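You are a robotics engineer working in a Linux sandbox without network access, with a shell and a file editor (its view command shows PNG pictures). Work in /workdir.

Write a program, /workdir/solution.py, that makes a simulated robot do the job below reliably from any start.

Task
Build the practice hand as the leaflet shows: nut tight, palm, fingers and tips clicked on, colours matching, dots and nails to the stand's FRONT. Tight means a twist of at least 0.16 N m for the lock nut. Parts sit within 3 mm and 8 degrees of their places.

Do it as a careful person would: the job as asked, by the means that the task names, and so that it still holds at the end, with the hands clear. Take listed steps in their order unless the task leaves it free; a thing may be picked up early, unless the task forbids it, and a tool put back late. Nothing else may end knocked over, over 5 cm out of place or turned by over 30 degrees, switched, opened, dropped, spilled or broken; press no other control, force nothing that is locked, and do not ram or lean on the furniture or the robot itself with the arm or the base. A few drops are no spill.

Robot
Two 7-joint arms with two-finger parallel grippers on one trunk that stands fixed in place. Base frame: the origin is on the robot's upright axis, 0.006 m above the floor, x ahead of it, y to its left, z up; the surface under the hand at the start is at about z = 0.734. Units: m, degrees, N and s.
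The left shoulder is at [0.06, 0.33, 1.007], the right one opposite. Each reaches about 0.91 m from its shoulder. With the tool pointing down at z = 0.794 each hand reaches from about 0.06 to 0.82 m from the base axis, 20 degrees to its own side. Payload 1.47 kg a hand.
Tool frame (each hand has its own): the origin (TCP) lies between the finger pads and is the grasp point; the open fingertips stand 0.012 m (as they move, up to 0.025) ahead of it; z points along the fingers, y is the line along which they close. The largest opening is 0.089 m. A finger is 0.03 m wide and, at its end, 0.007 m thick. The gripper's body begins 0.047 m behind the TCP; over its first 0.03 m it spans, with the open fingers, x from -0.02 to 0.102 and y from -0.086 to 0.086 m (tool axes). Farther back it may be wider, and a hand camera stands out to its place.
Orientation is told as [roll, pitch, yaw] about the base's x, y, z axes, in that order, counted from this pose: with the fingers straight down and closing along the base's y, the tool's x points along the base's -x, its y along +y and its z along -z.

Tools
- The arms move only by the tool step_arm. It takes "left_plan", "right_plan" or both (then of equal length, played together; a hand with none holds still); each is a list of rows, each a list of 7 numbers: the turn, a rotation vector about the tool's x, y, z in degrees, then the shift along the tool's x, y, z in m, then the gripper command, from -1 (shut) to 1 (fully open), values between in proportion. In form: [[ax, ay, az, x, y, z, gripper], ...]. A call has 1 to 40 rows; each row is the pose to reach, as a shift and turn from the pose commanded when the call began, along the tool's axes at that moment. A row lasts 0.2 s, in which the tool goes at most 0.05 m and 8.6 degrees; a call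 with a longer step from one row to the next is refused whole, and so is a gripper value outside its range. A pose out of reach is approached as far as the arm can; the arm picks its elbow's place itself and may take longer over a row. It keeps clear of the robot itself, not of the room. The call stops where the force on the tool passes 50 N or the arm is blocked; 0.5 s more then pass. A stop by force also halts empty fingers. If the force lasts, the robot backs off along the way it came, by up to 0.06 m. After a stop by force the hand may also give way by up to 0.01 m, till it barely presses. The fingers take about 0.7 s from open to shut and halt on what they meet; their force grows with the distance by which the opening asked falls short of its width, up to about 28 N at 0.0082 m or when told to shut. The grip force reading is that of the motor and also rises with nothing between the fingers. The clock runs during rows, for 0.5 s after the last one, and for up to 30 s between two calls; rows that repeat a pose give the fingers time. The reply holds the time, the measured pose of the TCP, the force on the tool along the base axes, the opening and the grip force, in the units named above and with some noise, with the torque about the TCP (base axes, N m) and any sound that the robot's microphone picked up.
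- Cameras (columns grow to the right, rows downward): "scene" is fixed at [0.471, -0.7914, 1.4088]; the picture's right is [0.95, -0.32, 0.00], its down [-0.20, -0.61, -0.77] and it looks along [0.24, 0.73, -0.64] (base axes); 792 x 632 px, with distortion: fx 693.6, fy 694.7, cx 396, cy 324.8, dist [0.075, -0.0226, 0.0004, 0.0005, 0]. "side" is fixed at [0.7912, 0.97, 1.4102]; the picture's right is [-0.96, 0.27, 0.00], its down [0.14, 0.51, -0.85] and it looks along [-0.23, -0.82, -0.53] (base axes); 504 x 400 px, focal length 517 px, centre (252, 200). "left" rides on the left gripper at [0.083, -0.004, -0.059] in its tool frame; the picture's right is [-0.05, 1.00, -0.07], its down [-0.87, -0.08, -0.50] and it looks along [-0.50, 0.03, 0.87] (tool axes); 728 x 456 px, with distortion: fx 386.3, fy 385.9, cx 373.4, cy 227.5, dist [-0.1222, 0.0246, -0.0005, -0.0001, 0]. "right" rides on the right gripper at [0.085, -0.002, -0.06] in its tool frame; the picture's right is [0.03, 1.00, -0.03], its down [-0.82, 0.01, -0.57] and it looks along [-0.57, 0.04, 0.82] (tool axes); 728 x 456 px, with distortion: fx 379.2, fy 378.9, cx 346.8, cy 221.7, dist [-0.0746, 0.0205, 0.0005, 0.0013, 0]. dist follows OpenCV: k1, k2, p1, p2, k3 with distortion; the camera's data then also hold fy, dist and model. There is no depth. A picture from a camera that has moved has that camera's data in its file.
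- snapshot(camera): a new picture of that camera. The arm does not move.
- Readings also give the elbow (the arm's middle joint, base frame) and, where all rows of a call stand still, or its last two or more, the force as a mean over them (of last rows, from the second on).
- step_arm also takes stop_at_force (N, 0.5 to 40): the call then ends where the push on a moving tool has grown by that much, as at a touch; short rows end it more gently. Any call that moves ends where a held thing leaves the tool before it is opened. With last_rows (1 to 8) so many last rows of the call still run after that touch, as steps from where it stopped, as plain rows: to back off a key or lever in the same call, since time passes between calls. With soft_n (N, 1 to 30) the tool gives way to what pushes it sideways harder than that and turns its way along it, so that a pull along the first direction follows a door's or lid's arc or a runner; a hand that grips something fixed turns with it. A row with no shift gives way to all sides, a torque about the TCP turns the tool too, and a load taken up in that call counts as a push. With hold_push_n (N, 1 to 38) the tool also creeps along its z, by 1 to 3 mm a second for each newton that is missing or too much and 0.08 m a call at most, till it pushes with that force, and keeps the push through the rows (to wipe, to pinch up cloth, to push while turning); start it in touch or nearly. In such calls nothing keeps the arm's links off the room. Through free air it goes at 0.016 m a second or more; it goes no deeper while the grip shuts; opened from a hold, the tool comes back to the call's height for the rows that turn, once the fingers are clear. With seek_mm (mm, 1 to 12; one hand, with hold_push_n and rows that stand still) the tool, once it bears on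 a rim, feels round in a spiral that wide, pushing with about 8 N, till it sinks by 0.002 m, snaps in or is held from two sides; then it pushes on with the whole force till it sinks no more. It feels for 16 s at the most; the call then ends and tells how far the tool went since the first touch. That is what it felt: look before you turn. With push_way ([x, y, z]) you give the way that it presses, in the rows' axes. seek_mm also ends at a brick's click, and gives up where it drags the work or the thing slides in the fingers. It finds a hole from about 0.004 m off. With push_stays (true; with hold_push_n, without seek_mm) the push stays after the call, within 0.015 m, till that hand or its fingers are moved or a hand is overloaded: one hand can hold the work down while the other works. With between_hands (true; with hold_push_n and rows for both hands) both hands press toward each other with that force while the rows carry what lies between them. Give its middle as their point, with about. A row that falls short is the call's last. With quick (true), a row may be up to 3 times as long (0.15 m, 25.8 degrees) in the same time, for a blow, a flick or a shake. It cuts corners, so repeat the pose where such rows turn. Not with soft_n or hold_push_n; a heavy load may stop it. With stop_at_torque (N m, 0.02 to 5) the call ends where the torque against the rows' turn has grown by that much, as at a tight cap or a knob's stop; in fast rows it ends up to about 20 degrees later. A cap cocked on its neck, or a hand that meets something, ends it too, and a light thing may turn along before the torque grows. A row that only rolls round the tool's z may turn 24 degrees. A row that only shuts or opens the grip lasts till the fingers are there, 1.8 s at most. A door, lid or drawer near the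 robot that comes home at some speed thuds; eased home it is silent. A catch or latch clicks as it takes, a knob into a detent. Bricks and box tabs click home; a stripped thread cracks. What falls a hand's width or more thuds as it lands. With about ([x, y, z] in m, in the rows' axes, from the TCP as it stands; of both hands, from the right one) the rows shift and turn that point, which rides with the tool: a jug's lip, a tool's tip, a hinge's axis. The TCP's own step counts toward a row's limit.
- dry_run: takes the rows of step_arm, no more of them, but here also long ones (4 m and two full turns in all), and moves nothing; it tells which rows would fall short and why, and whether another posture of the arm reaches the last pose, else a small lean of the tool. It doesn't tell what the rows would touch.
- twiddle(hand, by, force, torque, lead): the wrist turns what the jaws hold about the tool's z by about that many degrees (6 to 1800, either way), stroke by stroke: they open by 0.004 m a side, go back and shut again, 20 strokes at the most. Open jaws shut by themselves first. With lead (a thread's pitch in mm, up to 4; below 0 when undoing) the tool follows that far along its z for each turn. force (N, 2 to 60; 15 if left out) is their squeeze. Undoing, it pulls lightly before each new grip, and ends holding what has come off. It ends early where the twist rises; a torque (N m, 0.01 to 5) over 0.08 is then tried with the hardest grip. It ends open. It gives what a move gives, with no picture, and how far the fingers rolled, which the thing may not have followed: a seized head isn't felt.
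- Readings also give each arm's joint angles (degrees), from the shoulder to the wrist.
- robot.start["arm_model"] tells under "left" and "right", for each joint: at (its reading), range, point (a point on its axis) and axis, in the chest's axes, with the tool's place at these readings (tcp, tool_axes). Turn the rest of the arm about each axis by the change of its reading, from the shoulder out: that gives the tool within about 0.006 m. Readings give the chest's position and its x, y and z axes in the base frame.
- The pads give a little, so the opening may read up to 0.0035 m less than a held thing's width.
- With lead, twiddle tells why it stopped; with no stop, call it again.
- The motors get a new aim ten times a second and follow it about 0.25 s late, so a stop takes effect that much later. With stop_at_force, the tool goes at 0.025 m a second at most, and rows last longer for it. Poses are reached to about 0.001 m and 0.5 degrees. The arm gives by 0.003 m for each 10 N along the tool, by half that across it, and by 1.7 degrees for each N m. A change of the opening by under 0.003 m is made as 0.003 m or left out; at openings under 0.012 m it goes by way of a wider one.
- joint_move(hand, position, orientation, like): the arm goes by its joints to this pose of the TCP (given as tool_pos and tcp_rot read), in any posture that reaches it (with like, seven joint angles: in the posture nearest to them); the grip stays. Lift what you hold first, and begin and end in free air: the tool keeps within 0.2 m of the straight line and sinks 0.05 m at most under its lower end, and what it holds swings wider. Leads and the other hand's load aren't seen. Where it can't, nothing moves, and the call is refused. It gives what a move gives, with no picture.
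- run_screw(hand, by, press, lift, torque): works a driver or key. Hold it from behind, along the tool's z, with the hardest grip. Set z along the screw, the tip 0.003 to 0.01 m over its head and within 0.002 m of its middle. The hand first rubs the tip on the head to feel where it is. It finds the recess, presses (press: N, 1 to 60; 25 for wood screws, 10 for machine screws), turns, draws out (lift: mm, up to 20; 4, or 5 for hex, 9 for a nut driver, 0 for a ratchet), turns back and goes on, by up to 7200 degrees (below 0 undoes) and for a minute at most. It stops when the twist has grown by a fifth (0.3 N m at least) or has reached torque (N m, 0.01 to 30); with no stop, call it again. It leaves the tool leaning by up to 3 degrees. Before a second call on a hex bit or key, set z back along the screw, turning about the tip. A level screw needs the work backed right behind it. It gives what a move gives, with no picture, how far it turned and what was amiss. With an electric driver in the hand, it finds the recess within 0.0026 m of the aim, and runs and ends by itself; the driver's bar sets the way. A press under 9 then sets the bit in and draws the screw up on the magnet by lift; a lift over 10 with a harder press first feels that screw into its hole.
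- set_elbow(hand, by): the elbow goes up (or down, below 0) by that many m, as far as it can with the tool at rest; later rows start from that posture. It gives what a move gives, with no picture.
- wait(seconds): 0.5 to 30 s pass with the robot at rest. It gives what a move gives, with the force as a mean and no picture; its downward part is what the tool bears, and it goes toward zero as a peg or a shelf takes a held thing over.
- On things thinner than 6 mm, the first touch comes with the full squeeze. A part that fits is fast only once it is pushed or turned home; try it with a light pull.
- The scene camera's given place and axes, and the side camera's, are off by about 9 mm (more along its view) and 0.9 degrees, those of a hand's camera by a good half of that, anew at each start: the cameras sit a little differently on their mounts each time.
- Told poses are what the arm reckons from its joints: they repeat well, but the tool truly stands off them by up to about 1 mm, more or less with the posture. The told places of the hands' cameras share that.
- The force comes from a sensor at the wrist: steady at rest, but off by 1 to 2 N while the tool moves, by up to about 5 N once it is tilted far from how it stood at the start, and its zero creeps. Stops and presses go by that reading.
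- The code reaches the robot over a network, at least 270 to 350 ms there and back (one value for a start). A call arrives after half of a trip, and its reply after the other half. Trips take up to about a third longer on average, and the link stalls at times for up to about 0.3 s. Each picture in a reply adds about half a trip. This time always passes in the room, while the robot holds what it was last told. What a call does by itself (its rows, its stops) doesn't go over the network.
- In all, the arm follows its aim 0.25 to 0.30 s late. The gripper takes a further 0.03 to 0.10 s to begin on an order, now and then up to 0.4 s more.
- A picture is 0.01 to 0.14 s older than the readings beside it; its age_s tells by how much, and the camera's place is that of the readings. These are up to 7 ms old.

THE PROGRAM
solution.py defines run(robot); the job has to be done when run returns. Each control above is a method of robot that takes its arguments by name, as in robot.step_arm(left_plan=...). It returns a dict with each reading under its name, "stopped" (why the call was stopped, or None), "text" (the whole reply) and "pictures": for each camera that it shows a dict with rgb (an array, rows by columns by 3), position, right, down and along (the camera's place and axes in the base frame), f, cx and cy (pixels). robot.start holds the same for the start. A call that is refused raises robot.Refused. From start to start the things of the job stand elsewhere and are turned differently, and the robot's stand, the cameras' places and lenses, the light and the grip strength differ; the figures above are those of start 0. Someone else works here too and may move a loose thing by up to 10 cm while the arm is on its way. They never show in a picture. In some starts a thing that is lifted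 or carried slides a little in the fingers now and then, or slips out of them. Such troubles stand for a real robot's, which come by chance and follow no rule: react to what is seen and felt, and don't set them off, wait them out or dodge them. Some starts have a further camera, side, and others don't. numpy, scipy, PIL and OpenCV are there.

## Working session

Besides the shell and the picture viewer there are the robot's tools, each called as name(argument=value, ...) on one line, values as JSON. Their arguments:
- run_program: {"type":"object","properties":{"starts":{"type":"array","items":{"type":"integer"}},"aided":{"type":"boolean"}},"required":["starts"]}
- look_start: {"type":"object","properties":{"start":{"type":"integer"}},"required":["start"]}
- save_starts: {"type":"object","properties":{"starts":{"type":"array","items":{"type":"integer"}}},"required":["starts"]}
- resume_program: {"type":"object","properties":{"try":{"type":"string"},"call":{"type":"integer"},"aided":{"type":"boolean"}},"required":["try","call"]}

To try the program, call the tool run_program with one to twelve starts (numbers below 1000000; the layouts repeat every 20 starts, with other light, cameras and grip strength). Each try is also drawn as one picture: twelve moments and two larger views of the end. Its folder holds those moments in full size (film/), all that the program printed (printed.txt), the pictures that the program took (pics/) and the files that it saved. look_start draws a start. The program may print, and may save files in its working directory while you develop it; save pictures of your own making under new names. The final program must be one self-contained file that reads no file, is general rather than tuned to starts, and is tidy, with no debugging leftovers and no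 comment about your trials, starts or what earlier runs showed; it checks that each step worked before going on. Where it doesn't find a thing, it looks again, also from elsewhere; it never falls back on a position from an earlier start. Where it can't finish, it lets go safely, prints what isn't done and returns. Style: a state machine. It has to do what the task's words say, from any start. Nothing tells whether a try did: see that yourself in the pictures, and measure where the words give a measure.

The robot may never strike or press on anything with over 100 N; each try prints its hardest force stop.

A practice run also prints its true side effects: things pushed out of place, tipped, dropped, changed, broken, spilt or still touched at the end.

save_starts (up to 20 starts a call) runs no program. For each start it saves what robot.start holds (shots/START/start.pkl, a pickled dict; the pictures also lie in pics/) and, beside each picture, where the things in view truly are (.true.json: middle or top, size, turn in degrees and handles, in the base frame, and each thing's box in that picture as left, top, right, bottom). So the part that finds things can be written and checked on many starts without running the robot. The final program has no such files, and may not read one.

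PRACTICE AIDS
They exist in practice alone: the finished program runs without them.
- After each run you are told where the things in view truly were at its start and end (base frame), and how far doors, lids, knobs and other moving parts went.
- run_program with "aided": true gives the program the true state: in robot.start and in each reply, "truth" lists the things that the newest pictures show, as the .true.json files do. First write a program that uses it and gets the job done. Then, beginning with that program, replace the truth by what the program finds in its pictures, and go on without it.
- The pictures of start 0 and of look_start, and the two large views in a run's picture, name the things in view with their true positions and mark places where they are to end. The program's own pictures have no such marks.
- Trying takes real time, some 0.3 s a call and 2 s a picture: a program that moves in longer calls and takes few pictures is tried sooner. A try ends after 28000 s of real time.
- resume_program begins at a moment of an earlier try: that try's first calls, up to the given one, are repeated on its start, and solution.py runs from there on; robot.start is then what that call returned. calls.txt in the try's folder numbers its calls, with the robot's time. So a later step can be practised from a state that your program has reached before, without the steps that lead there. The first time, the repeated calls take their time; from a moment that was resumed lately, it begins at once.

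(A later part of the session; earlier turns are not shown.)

```bash
cd /workdir && cat src/a_geometry.py src/d_arm.py src/e_view.py src/g_calibrate.py
```

```text
"""Builds the practice hand: collar, sleeve, lock nut, palm, five fingers, five tips.

The parts are found by fitting their shapes to the hand cameras' pictures, grasps are planned
against what was seen, and each step is checked before the next begins.
Lengths are in mm and angles in degrees; a pose is a 4 x 4 matrix.
"""
import itertools
from contextlib import suppress
from copy import copy
from dataclasses import dataclass
from enum import Enum, IntEnum, auto
from functools import cached_property, lru_cache
from operator import itemgetter

import cv2
import numpy as np
from scipy import ndimage
from scipy.optimize import least_squares, linear_sum_assignment
from scipy.sparse import csr_matrix
from scipy.sparse.csgraph import dijkstra
from scipy.spatial import ConvexHull
from scipy.spatial.distance import cdist
from scipy.spatial.transform import Rotation

X, Y, Z = np.eye(3)
WORLD = np.eye(4)
HANDS = ("left", "right")
DICE = np.random.default_rng()
OTHER = {"left": "right", "right": "left"}


# ---------------------------------------------------------------- geometry

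def norm(v):
    return np.linalg.norm(v, axis=-1)


def unit(v):
    v = np.asarray(v, float)
    return v / np.maximum(norm(v), 1e-12)[..., None]


def midway(values):
    return (values.min(0) + values.max(0)) / 2


def wrap(angle):
    return (angle + 180) % 360 - 180


def heading(v):
    return np.degrees(np.arctan2(v[1], v[0]))


def angle_between(a, b):
    return np.degrees(np.arccos(np.clip(unit(a) @ unit(b), -1, 1)))


def rot(axis, angle):
    """Rotation matrices about the x (0), y (1) or z (2) axis."""
    a = np.radians(np.asarray(angle, float))
    i, j = (axis + 1) % 3, (axis + 2) % 3
    R = np.zeros(a.shape + (3, 3))
    R[..., axis, axis] = 1
    R[..., i, i] = R[..., j, j] = np.cos(a)
    R[..., j, i] = np.sin(a)
    R[..., i, j] = -R[..., j, i]
    return R


def turn(vector):
    return Rotation.from_rotvec(vector, degrees=True).as_matrix()


def turn_of(T):
    return Rotation.from_matrix(T[..., :3, :3]).as_rotvec(degrees=True)


def turn_onto(a, b):
    """The smallest rotation that takes direction a to direction b."""
    return turn(unit(np.cross(a, b)) * angle_between(a, b))


def pose(R=WORLD[:3, :3], p=(0, 0, 0)):
    T = np.zeros(np.shape(R)[:-2] + (4, 4))
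    T[..., :3, :3], T[..., :3, 3], T[..., 3, 3] = R, p, 1
    return T


def shift(v):
    return pose(p=v)


def inv(T):
    return pose(T[:3, :3].T, -T[:3, 3] @ T[:3, :3])


def apply(T, points):
    return np.asarray(points) @ T[:3, :3].T + T[:3, 3]


def about(R, point):
    """The rotation R about a point, as a pose."""
    return pose(R, point - R @ point)


def frame(z, x):
    """Axes with the given z, and x as near to the given one as it can be."""
    z = unit(z)
    y = unit(np.cross(z, x))
    return np.stack([np.cross(y, z), y, z], 1)


def is_upright(T):
    return T[2, 2] > 0.9


def apart(A, B):
    """The distance and the angle between two poses."""
    return norm(A[:3, 3] - B[:3, 3]), norm(turn_of(inv(A) @ B))


def blend(A, B, share):
    D = inv(A) @ B
    return A @ pose(turn(turn_of(D) * share), D[:3, 3] * share)


# ---------------------------------------------------------------- the robot

FULL_OPEN = 88.8
# How an outstretched arm gives for each N: in mm outward, sideways and up, and in degrees of sag.
GIVE, SAG = np.array([[0.4, 0, 0.2], [0, 0.75, 0], [0.2, 0, 0.88]]), 0.08
TOOL_DOWN = np.diag([-1.0, 1.0, -1.0])


def fingertip(opening):
    """How far the fingertips stand ahead of the TCP; they swing on 55 mm links."""
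    return np.sqrt(55 ** 2 - (opening / 2 - 9) ** 2) - 30


@lru_cache(maxsize=None)
def gripper_boxes(narrow, wide):
    """Boxes (low and high corner, tool axes) that hold the gripper between two openings; pads first."""
    far, near, y0, y1 = fingertip(max(narrow, min(wide, 18))), fingertip(wide), narrow / 2, wide / 2
    jaw = [((-16, y0, near - 39), (16, y1 + 6.6, far)),
           ((-9, y0 + 6, near - 41), (9, y1 + 13, far - 10)),
           ((-16, y0 + 4, -47), (16, y1 + 18, far - 39)),
           ((-8, y0 + 4, near - 70), (8, y1 + 31, far - 47)),
           ((-8, 20, -85), (8, 51 + 0.78 * y1, far - 58 - 0.35 * y0))]
    mirrored = [((a[0], -b[1], a[2]), (b[0], -a[1], b[2])) for a, b in jaw]
    body = [((-24, -51, -82), (38, 51, -46)), ((-38, -53, -175), (38, 53, -82)),
            ((-55, -19, -120), (-30, 19, -80)), ((30, -7, -125), (66, 7, -93)),
            ((66, -20, -105), (112, 20, -54))]
    return np.array([b for pair in zip(jaw, mirrored) for b in pair] + body, float)


@lru_cache(maxsize=None)
def gripper_shape(opening, with_camera=True):
    boxes = gripper_boxes(opening, opening)
    return Shape([Solid(None, box(*b.T)) for b in (boxes if with_camera else boxes[:-2])])


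def open_pads_shape():
    """The outline of the open jaws, exact enough to tell where a hand camera sits."""
    end, y, t = fingertip(FULL_OPEN), FULL_OPEN / 2, np.radians([0, 30, 60, 90])
    x, z = np.r_[12.15 + 3.85 * np.cos(t), 16], np.r_[end - 3.85 * (1 - np.sin(t)), end - 36]
    solids = []
    for side in (1, -1):
        layers = [np.c_[flip * x * (1 - bevel / 16), np.full(5, side * (y + depth)), z - bevel]
                  for depth, bevel in ((0.1, 1.15), (2.4, 0), (6.85, 0)) for flip in (1, -1)]
        solids += [Solid("black", *layers),
                   Solid("black", box((-9.3, 9.3), (side * (y + 6), side * (y + 12.9)), (end - 41, end - 10.3))),
                   Solid(None, box((-18, 18), (side * (y - 1), side * (y + 25)), (end - 70, end - 33)))]
    return Shape(solids)


class Trouble(Exception):
    """A step did not go as planned."""


class Refusal(Trouble):
    """The robot refused a call, and nothing moved."""


class Kinematics:
    """Forward and inverse kinematics of one arm."""

    UPPER, FORE, HAND = np.array([[52.5, 0, 293], [-77.5, 0, 342.5], [-76, 0, 246.9]])
    FLANGE = np.diag([-1.0, -1.0, 1.0])
    STRETCH = 645.0

    def __init__(self, model, chest):
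        self.shoulder = (np.array(chest) + model["point"][0]) * 1e3
        self.low, self.high = np.array(model["range"]).T
        self.sense = np.where(np.arange(7) % 2, 1, np.sign(model["axis"][0][2]))
        self.zeros = np.zeros(7)

    def forward(self, joints):
        """The tool's pose, and the places of the elbow, the forearm's bend, the wrist and the hand's back."""
        q = np.moveaxis((joints + self.zeros) * self.sense, -1, 0)
        upper = rot(2, q[0]) @ rot(1, q[1]) @ rot(2, q[2])
        fore = upper @ rot(1, q[3])
        hand = fore @ rot(2, q[4]) @ rot(1, q[5])
        elbow = self.shoulder + upper @ self.UPPER
        wrist = elbow + fore @ self.FORE
        links = [elbow, elbow + fore @ [-77.5, 0, 110], wrist, wrist + hand @ [-76, 0, 0], wrist + hand @ [-76, 0, 60]]
        return pose(hand @ rot(2, q[6]) @ self.FLANGE, wrist + hand @ self.HAND), np.stack(links, -2)

    def told(self, joints):
        """The tool's pose as the robot reckons it, not knowing its joints' zero errors."""
        return self.forward(joints - self.zeros)[0]

    def correction(self, joints):
        return inv(self.told(joints)) @ self.forward(joints)[0]

    def stretch(self, T):
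        """The least distance from the shoulder at which the wrist can be for a pose."""
        x, y, z = (self.shoulder - T[:3, 3]) @ T[:3, :3]
        return np.hypot(np.hypot(x, y) + self.HAND[0], z + self.HAND[2])

    def postures(self, T):
        """Joint angles that reach a pose, one set for each of many angles of the last joint."""
        if self.stretch(T) > self.STRETCH:
            return np.zeros((0, 7))
        q7 = np.repeat(np.arange(-171.0, 172, 2), 2)
        hand = T[:3, :3] @ self.FLANGE @ rot(2, -q7)
        wrist = T[:3, 3] - hand @ self.HAND - self.shoulder
        span, way = norm(wrist), unit(wrist)
        a, b = norm(self.UPPER), norm(self.FORE)
        with np.errstate(invalid="ignore"):
            q4 = np.degrees(np.arccos((span ** 2 - a * a - b * b) / (2 * a * b))) + angle_between(self.UPPER, self.FORE)
            local = self.UPPER + rot(1, q4) @ self.FORE
            lean = heading((local[:, 2], local[:, 0]))
            wx, wz = (way * hand[:, :, 0]).sum(1), (way * hand[:, :, 2]).sum(1)
            swing = np.degrees(np.arccos(np.cos(np.radians(q4 - lean)) / np.hypot(wx, wz)))
            q6 = wrap(heading((wz, -wx)) + swing * np.resize([1, -1], len(q7)))
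        good = np.isfinite(q6) & (span < self.STRETCH)
        q4, q6, q7, hand, way, lean = (v[good] for v in (q4, q6, q7, hand, way, lean))
        hinge = unit(np.cross(way, (hand @ rot(1, -q6))[:, :, 2]))
        upper = np.stack([np.cross(hinge, way), hinge, way], 2) @ rot(1, -lean)
        fore = upper @ rot(1, q4)
        q5 = heading(((hinge * hand[:, :, 1]).sum(1), -(fore[:, :, 0] * hand[:, :, 1]).sum(1)))
        q1, q3 = heading(upper[:, :2, 2].T), heading((-upper[:, 2, 0], upper[:, 2, 1]))
        q2 = np.degrees(np.arccos(np.clip(upper[:, 2, 2], -1, 1)))
        both = np.r_[np.c_[q1, q2, q3, q4, q5, q6, q7], np.c_[wrap(q1 + 180), -q2, wrap(q3 + 180), q4, q5, q6, q7]]
        both = both * self.sense - self.zeros
        return both[self.allowed(both)]

    def allowed(self, joints):
        return ((joints > self.low + 8) & (joints < self.high - 8)).all(-1)

    def strain(self, joints):
        """How awkward postures are: near a joint's end, stretched, folded, with the wrist bent back or the elbow low."""
        used = (2 * joints - self.low - self.high) / (self.high - self.low)
        elbow = self.forward(joints)[1][..., 0, 2] - self.shoulder[2]
        excess = np.maximum(joints[..., [3, 3, 5]] * [-1, 1, -1] + [55, -130, -35], 0)
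        return (used ** 6).sum(-1) + norm(excess / 20) ** 2 + (300 - elbow) / 300

    def nudged(self, joints, offset):
        """The nearest posture that has the TCP shifted by offset, however the tool then points."""
        goal = self.forward(joints)[0][:3, 3] + offset
        for _ in range(6):
            here, *moved = self.forward(joints + np.r_[np.zeros((1, 7)), np.eye(7)])[0][:, :3, 3]
            slope = moved - here
            joints = joints + slope @ np.linalg.solve(slope.T @ slope + np.eye(3), goal - here)
        return np.clip(joints, self.low + 9, self.high - 9)


class Rig:
    """The robot's controls, its latest readings and what it was last told."""

    def __init__(self, robot):
        self.robot, self.reading, self.swaying, self.clicks = robot, robot.start, False, 0
        self.arms = {h: Kinematics(robot.start["arm_model"][h], robot.start["chest position"]) for h in HANDS}
        self.asked = {h: self.opening(h) for h in HANDS}
        self.commanded = {h: self.told(h) for h in HANDS}

    def call(self, control, **arguments):
        try:
            reply = getattr(self.robot, control)(**arguments)
        except self.robot.Refused as refusal:
            raise Refusal(f"{control} was refused: {refusal}") from None
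        if "left_tool_pos" in reply:
            self.reading, self.swaying = reply, control == "joint_move"
        self.clicks += any(sound in str(reply.get("heard")) for sound in ("snap", "click"))
        return reply

    def settle(self):
        if self.swaying:
            self.call("wait", seconds=0.5)

    def told(self, hand):
        R = Rotation.from_euler("xyz", self.reading[f"{hand}_tcp_rot"], degrees=True).as_matrix()
        return pose(R @ TOOL_DOWN, np.array(self.reading[f"{hand}_tool_pos"]) * 1e3)

    def tool(self, hand):
        return self.told(hand) @ self.arms[hand].correction(self.joints(hand))

    def joints(self, hand):
        return np.array(self.reading[f"{hand}_joint angles"])

    def opening(self, hand):
        return self.reading[f"{hand}_gripper_width"] * 1e3

    def force(self, hand):
        return np.array(self.reading[f"{hand}_ft_force"])

    def torque(self, hand, point):
        """The torque on the tool about a point, in N m."""
        lever = (self.tool(hand)[:3, 3] - point) / 1e3
        return np.array(self.reading[f"{hand}_torque"]) + np.cross(lever, self.force(hand))

    def play(self, hand, steps, **options):
        """Runs rows, given as steps from the pose last commanded."""
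        grip = float(np.clip(2 * self.asked[hand] / FULL_OPEN - 1, -1, 1))
        rows = [[*turn_of(step).tolist(), *(step[:3, 3] / 1e3).tolist(), grip] for step in steps]
        reply = self.call("step_arm", **{f"{hand}_plan": rows}, **options)
        strayed = reply["stopped"] or options.keys() & {"hold_push_n", "soft_n"}
        self.commanded[hand] = self.told(hand) if strayed else self.commanded[hand] @ steps[-1]
        return reply

    def glide(self, hand, *goals, pace=20.0, **options):
        """Moves the tool along straight lines through the goals, by pace mm a row."""
        back = inv(self.commanded[hand] @ self.arms[hand].correction(self.joints(hand)))
        steps = []
        for A, B in itertools.pairwise([WORLD] + [back @ goal for goal in goals]):
            distance, angle = apart(A, B)
            count = int(max(distance / pace, angle / 8)) + 1
            steps += [blend(A, B, (i + 1) / count) for i in range(count)]
        while True:
            reply = self.play(hand, steps[:40], **options)
            if reply["stopped"] or len(steps) <= 40:
                return reply
            steps = [inv(steps[39]) @ step for step in steps[40:]]

    def lean(self, hand, force, axes):
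        """Adds a force to what the tool exerts, by aiming as much farther as the arm gives, and keeps it to some axes."""
        tool = self.tool(hand)
        outward = frame(Z, tool[:3, 3] - self.arms[hand].shoulder)
        aim = pose(turn(-SAG * force[2] * outward[:, 1]) @ axes, tool[:3, 3] + outward @ GIVE @ outward.T @ force)
        return self.play(hand, [blend(WORLD, inv(tool) @ aim, share) for share in (0.33, 0.67, 1, 1, 1)])

    def jaws(self, hand, opening):
        self.asked[hand] = opening
        return self.play(hand, [WORLD])

    def swing(self, hand, joints):
        T = self.arms[hand].told(joints)
        angles = Rotation.from_matrix(T[:3, :3] @ TOOL_DOWN).as_euler("xyz", degrees=True)
        reply = self.call("joint_move", hand=hand, position=(T[:3, 3] / 1e3).tolist(),
                          orientation=angles.tolist(), like=joints.tolist())
        self.commanded[hand] = self.told(hand) if reply["stopped"] else T
        return reply


# ---------------------------------------------------------------- pictures

# Each colour's ranges of hue, saturation and lightness, reckoned from the board's grey.
COLOURS = {"skin": ((-64, -24), (0.17, 0.5), (-0.4, 2)), "brass": ((-95, -60), (0.45, 3), (-0.9, 2)),
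           "black": ((-180, 180), (-1, 0.08), (-4, -0.33)), "white": ((-180, 180), (-1, 0.14), (0.2, 2)),
           "steel": ((-180, 180), (-1, 0.1), (-4, 2)), "hole": ((-180, 180), (-1, 3), (-4, -0.3)),
           "red": ((-22, 10), (0.55, 3), (-0.9, 0.6)), "pink": ((3, 26), (0.3, 0.75), (0.0, 2)),
           "purple": ((38, 70), (0.2, 3), (-1.2, 0.7)), "teal": ((155, 215), (0.12, 3), (-1.2, 0.7)),
           "yellow": ((-95, -66), (0.42, 3), (-0.5, 2))}
BURNT_OUT = 249


def within(value, low, high, soft):
    """1 inside a range, falling to 0 over soft beyond it."""
    return np.clip(1 + np.minimum(value - low, high - value) / soft, 0, 1)


class View:
    """One picture with its camera."""

    def __init__(self, picture, hand=None, joints=None):
        self.hand, self.joints, self.tool = hand, joints, None
        self.rgb = np.ascontiguousarray(picture["rgb"], np.uint8)
        self.smooth = cv2.GaussianBlur(self.rgb.astype(np.float32), (0, 0), 0.7)
        self.size = np.array(self.rgb.shape[1::-1])
        self.focal = np.array([picture["f"], picture.get("fy", picture["f"])])
        self.centre = np.array([picture["cx"], picture["cy"]]) - 0.5
        self.dist = np.array(picture.get("dist", np.zeros(5)), float)
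        axes = np.c_[picture["right"], picture["down"], picture["along"]]
        self.told = pose(Rotation.from_matrix(axes).as_matrix(), np.array(picture["position"]) * 1e3)
        self.pose = self.told
        self.grey, self.shade = np.ones(3), 0.0
        self.blockers = []

    def project(self, points, base=WORLD):
        c = apply(inv(self.pose) @ base, points)
        depth = np.maximum(c[..., 2], 1.0)
        x, y = np.clip(c[..., 0] / depth, -2.5, 2.5), np.clip(c[..., 1] / depth, -2.5, 2.5)
        k1, k2, p1, p2, k3 = self.dist
        r = np.minimum(x * x + y * y, 2.5)
        gain = 1 + r * (k1 + r * (k2 + r * k3)) + 2 * (p1 * y + p2 * x)
        return np.stack([x * gain + p2 * r, y * gain + p1 * r], -1) * self.focal + self.centre

    def rays(self, pixels):
        """The directions of pixels, in the camera's axes."""
        flat = ((np.asarray(pixels, float) - self.centre) / self.focal).reshape(-1, 1, 2)
        flat = cv2.undistortPointsIter(flat, np.eye(3), self.dist, None, None, (3, 30, 1e-8))
        return unit(np.c_[flat[:, 0], np.ones(len(flat))])

    def inside(self, pixels, border=3):
        return ((pixels > border) & (pixels < self.size - 1 - border)).all(-1)

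    def shows(self, points, others=(), margin=1.0):
        """Which of the points are in the picture and behind no gripper or other thing."""
        shown = self.inside(self.project(points))
        eye, middle = self.pose[:3, 3], points.mean(0)
        spread = norm(points - middle).max() + margin
        for shape, T in (*self.blockers, *others):
            back = inv(T)
            here, at, local = apply(back, eye), apply(back, middle), apply(back, points)
            way = unit(at - here)
            for solid in shape.solids:
                off = solid.middle - here
                if off @ off - (off @ way) ** 2 < (solid.radius + spread) ** 2:
                    shown &= ~solid.crossed(local, here, margin)
        return shown

    def covered(self, things, margin):
        """A mask of the pixels that things cover, widened by a margin in pixels."""
        mask = np.zeros(self.rgb.shape[:2], np.uint8)
        for shape, T in things:
            for solid in shape.solids:
                if apply(inv(self.pose) @ T, solid.corners)[:, 2].min() > 2:
                    hull = cv2.convexHull(self.project(solid.corners, T).round().astype(np.int32))
                    cv2.fillConvexPoly(mask, hull, 1)
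                    cv2.polylines(mask, [hull], True, 1, 2 * margin + 1)
        return mask

    @cached_property
    def free(self):
        return self.covered(self.blockers, 4) == 0

    def sample(self, pixels):
        """The colours at pixels, scaled so that the board's grey is 1."""
        flat = pixels.astype(np.float32).reshape(len(pixels), -1, 2)
        colours = cv2.remap(self.smooth, flat, None, cv2.INTER_LINEAR, borderMode=cv2.BORDER_REPLICATE)
        return colours.reshape(pixels.shape[:-1] + (3,)) / np.float32(self.grey)

    @cached_property
    def tones(self):
        """Each pixel's redness, blueness and lightness, as logarithms."""
        red, green, blue = cv2.split(np.log(self.smooth / np.float32(self.grey) + np.float32(0.05)))
        return cv2.merge([red - green, blue - green, np.maximum(red, np.maximum(green, blue))])

    def legible(self, colour):
        """Which pixels can tell a colour: where the red is burnt out, skin looks like wood."""
        return (self.smooth[..., 0] < BURNT_OUT) | (colour != "skin")


def likeness(colour, tones, shade=0.0):
    """How well tones match a colour, which may be darker by shade, from 0 to 1."""
    hues, saturations, lightnesses = COLOURS[colour]
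    redness, blueness, lightness = np.moveaxis(tones, -1, 0)
    middle = sum(hues) / 2
    return (within(middle + wrap(heading((redness, blueness)) - middle), *hues, 10)
            * within(np.hypot(redness, blueness), *saturations, max(0.06, 0.3 * saturations[0]))
            * within(lightness, lightnesses[0] - shade, lightnesses[1], 0.2))


# ---------------------------------------------------------------- where the hand cameras truly sit

def tie_points(views):
    """Features seen in two views: the views' indices, and the sight lines in each camera's axes."""
    sift, features, ties = cv2.SIFT_create(1200, contrastThreshold=0.012, enable_precise_upscale=True), [], []
    for view in views:
        keys, codes = sift.detectAndCompute(cv2.cvtColor(view.rgb, cv2.COLOR_RGB2GRAY), 1 - view.covered(view.blockers, 40))
        features.append((view.rays([k.pt for k in keys]), np.sqrt(codes / codes.sum(1, keepdims=True))))
    for i, j in itertools.combinations(range(len(views)), 2):
        gaps = np.sqrt(np.maximum(2 - 2 * features[i][1] @ features[j][1].T, 0))
        match, two = gaps.argmin(1), np.partition(gaps, 1, axis=1)
        good = (two[:, 0] < 0.72 * two[:, 1]) & (gaps.argmin(0)[match] == np.arange(len(match)))
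        ties.append(np.c_[np.tile([i, j], (good.sum(), 1)), features[i][0][good], features[j][0][match[good]]])
    ties = np.vstack(ties)
    return ties[:, :2].astype(int), ties[:, 2:].reshape(-1, 2, 3)


def misses(poses, pairs, rays):
    """By what angle each pair of sight lines fails to meet."""
    a, b = np.einsum("nkij,nkj->kni", poses[pairs, :3, :3], rays)
    base = poses[pairs[:, 1], :3, 3] - poses[pairs[:, 0], :3, 3]
    n, m = np.cross(base, a), np.cross(base, b)
    return np.degrees((n * b).sum(1) / (np.hypot(norm(n), norm(m)) + 1e-9))


class Cameras:
    """Takes pictures with the hand cameras and corrects their told places."""

    def __init__(self, rig):
        self.rig = rig
        self.told = {h: inv(rig.tool(h)) @ View(rig.robot.start["pictures"][h]).told for h in HANDS}
        self.mounts = dict(self.told)
        self.greys = {h: np.full(3, 130.0) for h in HANDS}

    def snap(self, hand):
        view = View(self.rig.call("snapshot", camera=hand)["pictures"][hand], hand, self.rig.joints(hand))
        view.grey = self.greys[hand]
        view.blockers = [(gripper_shape(round(self.rig.opening(h)), h != hand), self.rig.tool(h)) for h in HANDS]
        return self.place(view)

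    def place(self, view):
        view.tool = view.told @ inv(self.told[view.hand]) @ self.rig.arms[view.hand].correction(view.joints)
        view.pose = view.tool @ self.mounts[view.hand]
        return view


class Calibration:
    """Finds the cameras' mounts and the joints' zero errors from views taken with open jaws."""

    SPREAD = np.repeat([0.6, 7, 0.1] * 2, [3, 3, 7] * 2)

    def __init__(self, cameras, views):
        self.cameras, self.views, self.pads = cameras, views, open_pads_shape()
        self.errors = np.zeros(len(self.SPREAD))
        self.pairs, self.rays = tie_points(views)
        self.adjust([], (24, 12, 6, 4), with_outlines=False)
        for hand, errors in zip(HANDS, self.errors.reshape(2, -1)):
            own = [self.from_tool(view) for view in views if view.hand == hand]
            errors[3:6] -= refine(self.pads, WORLD, own, (0, 0, 0, 9, 9, 9), reaches=(28, 18, 10, 6, 3))[:3, 3]
        self.adjust([], (8, 4, 3, 2))

    def from_tool(self, view):
        view = copy(view)
        view.pose, view.blockers = self.cameras.mounts[view.hand], []
        return view

    def assume(self, x, things):
        """Puts a set of errors into force. Returns each sighting as a view, a shape and a pose."""
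        errors, moves = np.split(x, [len(self.errors)])
        for hand, e in zip(HANDS, errors.reshape(2, -1)):
            self.cameras.mounts[hand] = pose(turn(e[:3]), e[3:6]) @ self.cameras.told[hand]
            self.cameras.rig.arms[hand].zeros = e[6:]
        things = [(shape, T @ pose(turn(m[:3]), m[3:])) for (shape, T), m in zip(things, moves.reshape(-1, 6))]
        return ([(view, *thing) for view in map(self.cameras.place, self.views) for thing in things]
                + [(self.from_tool(view), self.pads, WORLD) for view in self.views])

    def adjust(self, things, reaches, with_outlines=True):
        """Fits the errors, and the poses of the things in view, the first of which is level. Returns those poses."""
        spread = np.r_[self.SPREAD, np.full(6 * len(things), 3.0)]
        spread[len(self.SPREAD):][:2] = 1e-3
        x = np.r_[self.errors, np.zeros(6 * len(things))]
        for reach in reaches:
            marks = self.measure(self.assume(x, things), things, reach) if with_outlines else {}

            def misfits(x):
                sightings = self.assume(x, things)
                return np.concatenate([((sightings[k][0].project(points, sightings[k][2]) - pixels) * normals).sum(1)
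                                       for k, (points, normals, pixels, _) in marks.items()]
                                      + [6.5 * misses(np.array([v.pose for v in self.views]), self.pairs, self.rays)])

            misfit = misfits(x)
            slopes = np.array([(misfits(x + d) - misfit) * 100 for d in 0.01 * np.eye(len(x))]).T
            trust = np.concatenate([mark[3] for mark in marks.values()] + [np.full(len(self.pairs), 2.0)])
            x += robust_step(slopes, -misfit, trust, reach, spread, x)
        self.errors = x[:len(self.errors)]
        return [T for _, _, T in self.assume(x, things)[:len(things)]]

    def measure(self, sightings, things, reach):
        """The outline points of each sighting, with the edges found for them."""
        marks = {}
        for k, (view, shape, T) in enumerate(sightings):
            points, normals = outline(shape, T, view, [t for t in things if t[0] is not shape and shape is not self.pads])
            if len(points) > 3:
                offset, clear = edges(view, view.project(points, T), normals, reach)
                marks[k] = (points, normals, view.project(points, T) + normals * offset[:, None],
                            clear * (0.2 if shape is self.pads else 0.7))
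        return marks
```

```bash
cd /workdir && cat src/i_mover.py src/k_parts_find.py
```

```text
# ---------------------------------------------------------------- moving about

LINK_RADIUS = 55.0
DETOURS = (50 * Z, 120 * Z, 170 * Z, 230 * Z, 70 * Z + 50 * X, 100 * (Z - X), 330 * Z - 80 * X)
EYE, SIGHT = np.array([84.0, 0, -60]), unit([-0.42, 0, 0.91])


@dataclass
class Hold:
    """A part in the jaws, with its pose in the tool's axes: as last seen, and as it was gripped or last slid."""
    part: "Part"
    pose: np.ndarray
    width: float

    def __post_init__(self):
        self.gripped = self.pose


def box_gaps(boxes, points):
    """The distance from each box to the nearest of the points."""
    d = np.maximum(boxes[:, None, 0] - points, points - boxes[:, None, 1])
    return (norm(np.maximum(d, 0)) + np.minimum(d.max(-1), 0)).min(1, initial=1e3)


def box_corners(boxes):
    return boxes[:, list(itertools.product((0, 1), repeat=3)), np.arange(3)]


class Mover:
    """Takes the arms from posture to posture, clear of the work and of each other."""

    def __init__(self, rig, bench):
        self.rig, self.bench = rig, bench
        self.holds, self.trails = dict.fromkeys(HANDS), {hand: [] for hand in HANDS}
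        self.homes = {hand: self.home_posture(hand) for hand in HANDS}

    def home_posture(self, hand):
        arm = self.rig.arms[hand]
        postures = arm.postures(pose(frame([0.6, 0, -1], X), arm.shoulder * [1, 1.2, 1] + [400, 0, 90]))
        return postures[np.argmin(arm.strain(postures) + abs(postures[:, [2, 6]]).sum(1) / 200)]

    def check_hold(self, hand):
        hold = self.holds[hand]
        if hold and self.rig.opening(hand) < 0.6 * hold.width:
            self.holds[hand], hold.part.leads = None, (self.rig.tool(hand)[:3, 3],)
            self.rig.jaws(hand, hold.width)
            raise Trouble(f"the {hold.part.name} slipped out of the jaws")

    def held_pose(self, hand):
        return self.rig.tool(hand) @ self.holds[hand].pose

    def tool_for(self, hand, T, any_yaw):
        """The tool's pose that gives the held part the pose T; with any_yaw it is turned no more than need be."""
        if any_yaw:
            now = self.held_pose(hand)[:3, :3]
            T = pose(turn_onto(now @ T[2, :3], Z) @ now, T[:3, 3])
        return T @ inv(self.holds[hand].pose)

    def links(self, hand, joints):
        """The tool's pose, and the centres of balls that hold the arm."""
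        arm = self.rig.arms[hand]
        T, (elbow, bend, wrist, back, neck) = arm.forward(joints)
        return T, np.vstack([np.linspace(arm.shoulder, elbow, 5), (elbow + bend) / 2, np.linspace(bend, wrist, 6), back, neck])

    def boxes(self, hand, opening=None):
        hold = self.holds[hand]
        opening = round(self.rig.opening(hand) if opening is None else opening)
        if hold is None:
            return gripper_boxes(opening, opening)
        corners = apply(hold.pose, hold.part.shape.corners)
        return np.r_[gripper_boxes(opening, opening), [[corners.min(0), corners.max(0)]]]

    def gauge(self, hand, opening=None, beside=None):
        """A function that tells an arm's clearances in a posture, beside the other arm as it stands or is given."""
        boxes, other = self.boxes(hand, opening), OTHER[hand]
        corners = box_corners(boxes).reshape(-1, 3)
        low, high = corners.min(0) - 40, corners.max(0) + 40
        there, balls = self.links(other, self.rig.joints(other) if beside is None else beside)
        grip = [(gripper_shape(round(self.rig.opening(other))), there)]
        if self.holds[other]:
            grip.append((self.holds[other].part.shape, there @ self.holds[other].pose))
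        clouds = [np.vstack([apply(T, shape.sketch) for shape, T in things]) for things in (grip, self.bench.things()) if things]

        def clearance(joints):
            T, own = self.links(hand, joints)
            gaps = []
            for cloud in clouds:
                local = apply(inv(T), cloud)
                gaps += [box_gaps(boxes, local[((local > low) & (local < high)).all(1)]).min(), cdist(own, cloud).min() - LINK_RADIUS]
            return np.r_[gaps, box_gaps(boxes, apply(inv(T), balls)).min() - LINK_RADIUS - 10,
                         cdist(own, balls).min() - 2 * LINK_RADIUS - 15,
                         self.bench.room(apply(T, corners)), self.bench.room(own[3:]) - LINK_RADIUS,
                         3 * (box_gaps(boxes, apply(inv(T), own[:10])).min() - LINK_RADIUS)]
        return clearance

    def passable(self, hand, start, end, clearance, ends):
        """Whether the arm can swing straight from one posture to another; near the ends it may pass closer."""
        arm = self.rig.arms[hand]
        shares = np.sin(np.linspace(0, np.pi / 2, int(abs(end - start).max() / 2) + 8))[:, None] ** 2
        way = start + shares * (end - start)
        places = arm.forward(way)[0][:, :3, 3]
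        if (norm(places - places[0] - shares * (places[-1] - places[0])).max() > 160
                or places[:, 2].min() < min(places[0, 2], places[-1, 2]) - 35):
            return False
        needed = np.minimum(np.min([gaps + 0.25 * norm(places - place)[:, None] for place, gaps in ends], 0), 28)
        return all((clearance(way[i]) > needed[i]).all() for i in np.argsort(np.arange(len(way)) * 0.618 % 1)[::-1])

    def waypoints(self, hand, start, goal, extra):
        """Postures by which an arm may go: where it has been, above and behind the straight way, and some at random."""
        arm = self.rig.arms[hand]
        first, last = arm.forward(np.array([start, goal]))[0]
        nodes = [self.homes[hand], *self.trails[hand][-5:-1], arm.nudged(start, -70 * first[:3, 2]), arm.nudged(goal, -70 * last[:3, 2])]
        steps = itertools.product((0, 0.3, 0.5, 0.7, 1), DETOURS, [0])
        strays = zip(DICE.random(extra), DICE.normal(130 * Z - 50 * X, 80, (extra, 3)), DICE.normal(0, 20, (extra, 7)))
        for share, step, bend in (*steps, *strays):
            between = start + share * (goal - start) + bend
            nodes.append(arm.nudged(between, blend(first, last, share)[:3, 3] + step - arm.forward(between)[0][:3, 3]))
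        return nodes

    def route(self, hand, goal, extra=0):
        """The postures by which the arm gets to the goal, or None. A part is best carried low over the board."""
        arm, start, clearance = self.rig.arms[hand], self.rig.joints(hand), self.gauge(hand)
        ends = [(arm.forward(q)[0][:3, 3], np.minimum(clearance(q), 8) - 2) for q in (start, goal)]
        if self.passable(hand, start, goal, clearance, ends):
            return [goal]
        nodes = [start, goal] + [q for q in self.waypoints(hand, start, goal, extra) if clearance(q).min() > 10]
        _, depth, height = apply(WORLD if self.bench.board is None else inv(self.bench.board), arm.forward(np.array(nodes))[0][:, :3, 3]).T
        peril = bool(self.holds[hand]) * ((height / 30) ** 2 + 2 * np.maximum(BOARD_Y[0] + 40 - depth, 0))
        cost = cdist(nodes, nodes, "chebyshev") + 20 + 30 * arm.strain(np.array(nodes)) + peril
        while True:
            before = dijkstra(cost, indices=0, return_predecessors=True)[1]
            if before[1] < 0:
                return None
            path = [1]
            while path[0]:
                path.insert(0, before[path[0]])
            for i, j in itertools.pairwise(path):
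                if not self.passable(hand, nodes[i], nodes[j], clearance, ends):
                    cost[i, j] = cost[j, i] = 0
                    break
            else:
                return [nodes[i] for i in path[1:]]

    def is_at(self, hand, posture):
        return abs(posture - self.rig.joints(hand)).max() < 12 and max(apart(self.rig.tool(hand), self.links(hand, posture)[0])) < 3

    def travel(self, hand, goal, route=None):
        if self.is_at(hand, goal):
            return
        other = OTHER[hand]
        route = route or self.route(hand, goal) or self.route(hand, goal, 40)
        if route is None and not self.holds[other] and (way_home := self.route(other, self.homes[other], 40)):
            self.travel(other, self.homes[other], way_home)
            route = self.route(hand, goal, 80)
        if route is None:
            raise Trouble(f"no free way for the {hand} arm")
        for posture in route:
            self.sweep_to(hand, posture)
            self.trails[hand].append(self.rig.joints(hand))

    def sweep_to(self, hand, goal, stride=40):
        """Swings straight to a posture, in stretches so short that the robot takes no way of its own."""
        start = self.rig.joints(hand)
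        tools = self.rig.arms[hand].forward(np.linspace(start, goal, 9))[0]
        turned = sum(apart(A, B)[1] for A, B in itertools.pairwise(tools))
        for posture in np.linspace(start, goal, int(max(abs(goal - start).max(), 0.8 * turned) / stride) + 2)[1:]:
            try:
                stopped = self.rig.swing(hand, posture)["stopped"]
            except Refusal:
                if stride < 5:
                    raise
                self.sweep_to(hand, posture, stride / 3)
                continue
            self.check_hold(hand)
            if stopped:
                raise Trouble(f"the {hand} arm was stopped: {stopped}")

    def park(self, hand):
        self.travel(hand, self.homes[hand])

    def posture(self, hand, *poses, near=None):
        """The easiest posture at the first pose from which the arm can go on through the others, and its cost."""
        arm, later, cost = self.rig.arms[hand], None, 0
        for T in reversed(poses):
            postures = arm.postures(T)
            if not len(postures):
                return None, np.inf
            if later is not None:
                step = cdist(postures, later, "chebyshev")
                cost = (cost + np.where(step < 35, step / 30, np.inf)).min(1)
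            later, cost = postures, cost + arm.strain(postures) / len(poses)
        cost += abs(later - (self.rig.joints(hand) if near is None else near)).max(1) / 150
        return (later[cost.argmin()] if np.isfinite(cost.min()) else None), cost.min()

    def viewpoint(self, hand, target, way, distance, rolls=range(0, 360, 30), besides=(None,)):
        """The easiest posture, free beside some of the other arm, in which a hand's camera looks at a target, and its cost."""
        options, gauges = [], [self.gauge(hand, beside=beside) for beside in besides]
        upright = frame(way, Z + 0.3 * unit(target - self.rig.arms[hand].shoulder))
        for roll in rolls:
            R = upright @ rot(2, roll) @ frame(SIGHT, X).T
            options.append(self.posture(hand, pose(R, target - distance * unit(way) - R @ EYE)))
        for posture, cost in sorted(options, key=itemgetter(1)):
            if posture is not None and all(clearance(posture).min() > 14 for clearance in gauges):
                return posture, cost
        return None, np.inf


def downward(azimuth, slope):
    """The direction that runs along an azimuth and so many degrees below the level."""
    return rot(2, azimuth) @ rot(1, slope) @ X


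# ---------------------------------------------------------------- finding the parts

WORK_X, WORK_Y = (-440, 510), (-185, 215)
GOOD_FIT = 0.3
LARGEST_NAIL = 3500  # pixels
STRESS = {"skin": 1, "brass": 1, "black": 1, "white": 1.5, "hole": 1.5}


def balance(views, board):
    """The board's grey as one camera sees it."""
    places = apply(board, grid(range(-370, 371, 10), range(-115, 136, 10)))
    return np.median(np.vstack([np.multiply(colours[shown], view.grey) for view in views
                                for colours, shown in [colours_at(view, places)]]), 0)


def plainness(view, board):
    """How much each pixel looks like the bare board or table that lies behind it, from 0 to 1."""
    around = np.r_[box(range(-400, 480, 8), (-160, -150, 170, 185), (-8,)), box((410, 440, 470), range(-150, 180, 8), (-8,))]
    colours, shown = colours_at(view, apply(board, around))
    red, green, blue = np.log(np.median(colours[shown], 0) + 0.05) if shown.sum() > 8 else np.zeros(3)
    on_board = np.zeros(view.rgb.shape[:2], np.uint8)
    pixels = view.project(grid(np.linspace(*BOARD_X, 40), np.linspace(*BOARD_Y, 15)), board)
    for cell in np.stack([pixels[:-1, :-1], pixels[1:, :-1], pixels[1:, 1:], pixels[:-1, 1:]], 2).reshape(-1, 4, 2):
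        if view.inside(cell, -150).all():
            cv2.fillConvexPoly(on_board, cell.astype(np.int32), 1)
    table = (within(norm(view.tones[..., :2] - [red - green, blue - green]), 0, 0.04, 0.08)
             * within(view.tones[..., 2] - red, -9, 0.1, 0.25))
    grey = within(norm(view.tones[..., :2]), 0, 0.04, 0.05) * within(view.tones[..., 2], -0.2, 0.15, 0.15)
    return np.where(cv2.erode(on_board, None), grey, np.maximum(table, grey))


def spot_pixels(shape, colour, poses, view):
    """Where a shape's spots of one colour show in a view for each pose, and the area that each shows."""
    points, normals, seen = shape.spots[colour]
    R, p = poses[:, :3, :3], poses[:, None, :3, 3]
    eye = unit(((view.pose[:3, 3] - p) @ R)[:, 0] - shape.middle)
    areas = np.maximum(eye @ normals.T - 0.15 * norm(normals), 0) * seen[(eye @ BEARINGS.T).argmax(1)]
    return view.project(points @ R.transpose(0, 2, 1) + p), areas


def agreement(shape, T, views, others=()):
    """For each colour of a shape: the area that the views show in this colour, and the area that they should."""
    tally = {colour: np.zeros(2) for colour in shape.spots}
    for view, colour in itertools.product(views, shape.spots):
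        (pixels,), (areas,) = spot_pixels(shape, colour, T[None], view)
        shown = view.shows(apply(T, shape.spots[colour][0]), others)
        u, v = pixels[shown].round().astype(int).T
        areas = areas[shown] * (view.focal[0] / norm(T[:3, 3] - view.pose[:3, 3])) ** 2
        like = likeness(colour, view.tones[v, u], view.shade)
        tally[colour] += areas @ like, areas @ np.maximum(like, view.legible(colour)[v, u])
    return tally


def quality(shape, T, views, others=()):
    """How well a shape in a pose matches the edges and the colours of the views, from 0 to 1."""
    right, due = np.array(list(agreement(shape, T, views, others).values())).T
    weight = due / (due + 0.04 * due.sum() + 1)
    return support(shape, T, views, others) * (weight @ (right / (due + 1))) / (weight.sum() + 1e-6)


def set_roll(shape, T, views, others=()):
    """A finger's pose with its turn about its own axis set right, by its outlines and by where its dot shows or doesn't."""
    def merit(T):
        seen, due = agreement(shape, T, views, others)[shape.marks[0].colour]
        return support(shape, T, views, others) + 0.25 * (2 * seen - due) / (due + 15)
    return max((refine(shape, T @ pose(rot(2, roll)), views, (1, 1, 12, 1, 1, 1), others, (4, 3, 2, 2), T)
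                for roll in range(0, 360, 20)), key=merit)


def views_of(views, point, most=5):
    """The nearest of the views that show a point."""
    shown = [view for view in views if view.shows(point[None], margin=3)[0] and view.inside(view.project(point), 12)]
    return sorted(shown, key=lambda view: norm(view.pose[:3, 3] - point))[:most]


class Finder:
    """Looks for parts that rest on the board or the table, in a set of views."""

    def __init__(self, bench, views, least=GOOD_FIT):
        self.bench, self.views, self.least = bench, views, least
        self.things, self.maps = [], {}
        self.plain = {view: plainness(view, bench.board).astype(np.float16) for view in views}

    def evidence(self, view, colour):
        """What each pixel says for (up to 1) or against (down to -1) something new of a colour."""
        if (view, colour) not in self.maps:
            like, plain = likeness(colour, view.tones), self.plain[view].astype(np.float32)
            if colour not in STRESS:
                patches = ndimage.label(like > 0.2)[0]
                like *= np.bincount(patches.ravel())[patches] < LARGEST_NAIL
            evidence = like * (1 - 0.95 * plain) - (1 - like) * (0.4 + 0.4 * plain) * view.legible(colour)
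            known = [thing for thing in self.things if thing[0] is not STAND or colour in ("black", "hole")]
            evidence[view.covered(known, 1) > 0] = -0.05
            evidence[~view.free] = evidence[[0, -1]] = evidence[:, [0, -1]] = 0
            self.maps[view, colour] = evidence.astype(np.float16)
        return self.maps[view, colour]

    def lookup(self, view, colour, pixels):
        u, v = (np.clip(pixels[..., k] + 0.5, 0, view.size[k] - 1).astype(np.int32) for k in (0, 1))
        return self.evidence(view, colour)[v, u].astype(np.float32)

    def clues(self, colour, heights, blur, most):
        """The places on the ground over which the views agree on seeing a colour."""
        places = apply(self.bench.board, grid(np.arange(*WORK_X, 2), np.arange(*WORK_Y, 2)))
        places[..., 2] = self.bench.ground(places)
        merit = np.full(places.shape[:2], -1.0)
        for height in heights:
            total, count = 0, 0.7
            for view in self.views:
                said = self.lookup(view, colour, view.project(places + height * Z))
                weight = (said != 0) * np.minimum((350 / norm(places - view.pose[:3, 3])) ** 3, 1.5)
                total, count = total + weight * np.maximum(said, -0.15), count + weight
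            merit = np.maximum(merit, ndimage.gaussian_filter(total / count, blur / 2))
        peaks = (merit == ndimage.maximum_filter(merit, 11 + int(blur))) & (merit > 0.06)
        return list(places[peaks][np.argsort(-merit[peaks])[:most]])

    def guesses(self, shape, place):
        """Unlike resting poses near a place, each with the area that speaks for it and that area's share."""
        yaws = np.arange(0, 360, 15)
        turns = np.vstack([rot(2, yaws if shape.keyed or tilt == 90 else [0]) @ rot(0, tilt) @ rot(2, roll)
                           for tilt, roll in shape.rests])
        poses = pose(turns, place - turns @ shape.middle * [1, 1, 0] - (turns[:, 2] @ shape.corners.T).min(1)[:, None] * Z)
        steps = grid(*[np.linspace(-1, 1, 9)] * 2).reshape(-1, 3)
        steps = steps[norm(steps) < 1.1] * (9 + 0.25 * shape.radius)
        merit, ideal = np.zeros((len(poses), len(steps))), np.ones(len(poses))
        views = views_of(self.views, place + 10 * Z, 4)
        for view, colour in itertools.product(views, shape.spots):
            pixels, areas = spot_pixels(shape, colour, poses, view)
            which, spot = np.nonzero(areas)
            moves = (view.project(place + steps + 10 * Z) - view.project(place + 10 * Z)).astype(np.float32)
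            said = self.lookup(view, colour, pixels[which, spot, None].astype(np.float32) + moves)
            shares = csr_matrix((areas[which, spot], (which, np.arange(len(which)))), (len(poses), len(which)))
            merit += STRESS.get(colour, 4) / len(views) * (shares @ said)
            ideal += STRESS.get(colour, 4) / len(views) * (shares @ (said[:, len(steps) // 2] != 0))
        poses[:, :3, 3] += steps[merit.argmax(1)]
        merit, kept = merit.max(1), []
        share = merit / ideal
        for k in np.argsort(-merit / np.sqrt(ideal)):
            alike = (poses[k, :3, :3] * poses[kept, :3, :3]).sum(1)[:, 0 if shape is PALM else 2:].min(1)
            if (alike < (0.3 if share.max() > 0.5 else 0.8)).all():
                kept.append(k)
        return [(merit[k], share[k], poses[k]) for k in kept]

    def leanings(self, shape, T):
        """A guess as it is and, where it lies across the board's edge, also leaning on that."""
        yield T
        corners = apply(T, shape.corners)
        ground = self.bench.ground(corners)
        if np.ptp(ground) > 0:
            slope = np.linalg.lstsq(corners[:, :2] - corners[:, :2].mean(0), ground - ground.mean())[0]
            T = about(turn_onto(Z, np.r_[-unit(slope) * min(norm(slope), 0.25), 1]), corners.mean(0)) @ T
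            corners = apply(T, shape.corners)
        gap = (corners[:, 2] - self.bench.ground(corners)).min()
        if np.ptp(ground) > 0 or abs(gap) > 2:
            yield shift(-gap * Z) @ T

    def polish(self, shape, T):
        """A guess fitted to the edges, and its quality; that is less if it doesn't then rest on the ground."""
        views = views_of(self.views, apply(T, shape.middle))
        spread, reach = (7, 7, 12, 4, 4, 3), 2 + shape.radius // 6
        if shape is PALM:
            T = refine(shape, T, views[:3], (0, 0, 12, 6, 6, 0), self.things, (2 * reach, 1.5 * reach, reach))
        T = refine(shape, T, views[:3], spread, self.things, (reach, 1 + reach // 2))
        if quality(shape, T, views[:3], self.things) < 0.5 * GOOD_FIT:
            return 0, T
        fits = [refine(shape, T @ pose(rot(2, roll)), views, spread, self.things, (4, 3, 2)) for roll in (0, 180)[:1 + (shape is PALM)]]
        fit, T = max(((quality(shape, T, views, self.things), T) for T in fits), key=itemgetter(0))
        points = apply(T, shape.cloud)
        return fit / (1 + ((points[:, 2] - self.bench.ground(points)).min() / 7) ** 2), T

    def places_for(self, parts):
        shape = parts[0].shape
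        if parts[0].parent is None:
            return self.clues(shape.solids[0].colour, (10,) if shape.height < 20 else (20, 40), 12, 4)
        places = self.clues("skin", (9,), 4, len(parts) + 4)
        for part in parts:
            for solid in part.shape.solids:
                if solid.colour not in STRESS:
                    places += [p for p in self.clues(solid.colour, (3, 9, 15), 1.5, 3)
                               if all(norm(p - known) > 17 for known in places)]
        return places

    def candidates(self, parts, place, hint):
        """The fitted poses that some parts may have at a place, each with the part's number and the quality.

        A hint is the pose that the first part is thought to have.
        """
        guesses = [self.guesses(part.shape, place) for part in parts]
        top_merit, top_share = np.max([guess[:2] for found in guesses for guess in found], 0)
        for row, (part, found) in enumerate(zip(parts, guesses)):
            starts = [T for merit, share, guess in found if merit >= 0.4 * top_merit and share >= max(0.72 * top_share - 0.05, 0.03)
                      for T in self.leanings(part.shape, guess)]
            if hint is not None and part.is_tip == parts[0].is_tip:
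                starts.append(hint)
            yield from ((row, *self.polish(part.shape, T)) for T in starts)

    def assign(self, parts, places=None, hint=None):
        """Gives each of some similar parts the pose that suits it best, no two in one place."""
        self.things, self.maps = self.bench.things(), {}
        heaps, table = [], {}
        for place in places or self.places_for(parts):
            for row, fit, T in self.candidates(parts, place, hint):
                centre = apply(T, parts[row].shape.middle)[:2]
                heap = next((k for k, known in enumerate(heaps) if norm(known - centre) < 15), len(heaps))
                if fit > table.get((row, heap), (self.least,))[0]:
                    heaps[heap:heap + 1], table[row, heap] = [centre], (fit, T)
        fits = np.array([[table.get((row, heap), (0,))[0] for heap in range(len(heaps))] for row in range(len(parts))])
        for (row, heap), (fit, T) in table.items():
            if hint is not None and parts[row].is_finger and fit > 0.7 * fits.max():
                table[row, heap] = self.polish(parts[row].shape, set_roll(parts[row].shape, T, self.views, self.things))
                fits[row, heap] = table[row, heap][0]
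        for row, heap in zip(*linear_sum_assignment(-fits ** 2)):
            if fits[row, heap]:
                parts[row].pose = table[row, heap][1]

    def find(self, parts):
        """Finds what it can of the parts: the large ones first, then the small ones, then those that others distracted from."""
        groups = [[part] for shape in (PALM, SLEEVE, COLLAR, NUT) for part in parts if part.shape is shape]
        groups.append([part for part in parts if part.parent])
        for group in groups * min(len(parts), 2):
            if missing := [part for part in group if part.pose is None]:
                self.assign(missing)

    def leads(self, part):
        """The places that are most worth a closer look for a part that was not found."""
        self.things, self.maps = self.bench.things(), {}
        return tuple(self.places_for([part]))
```

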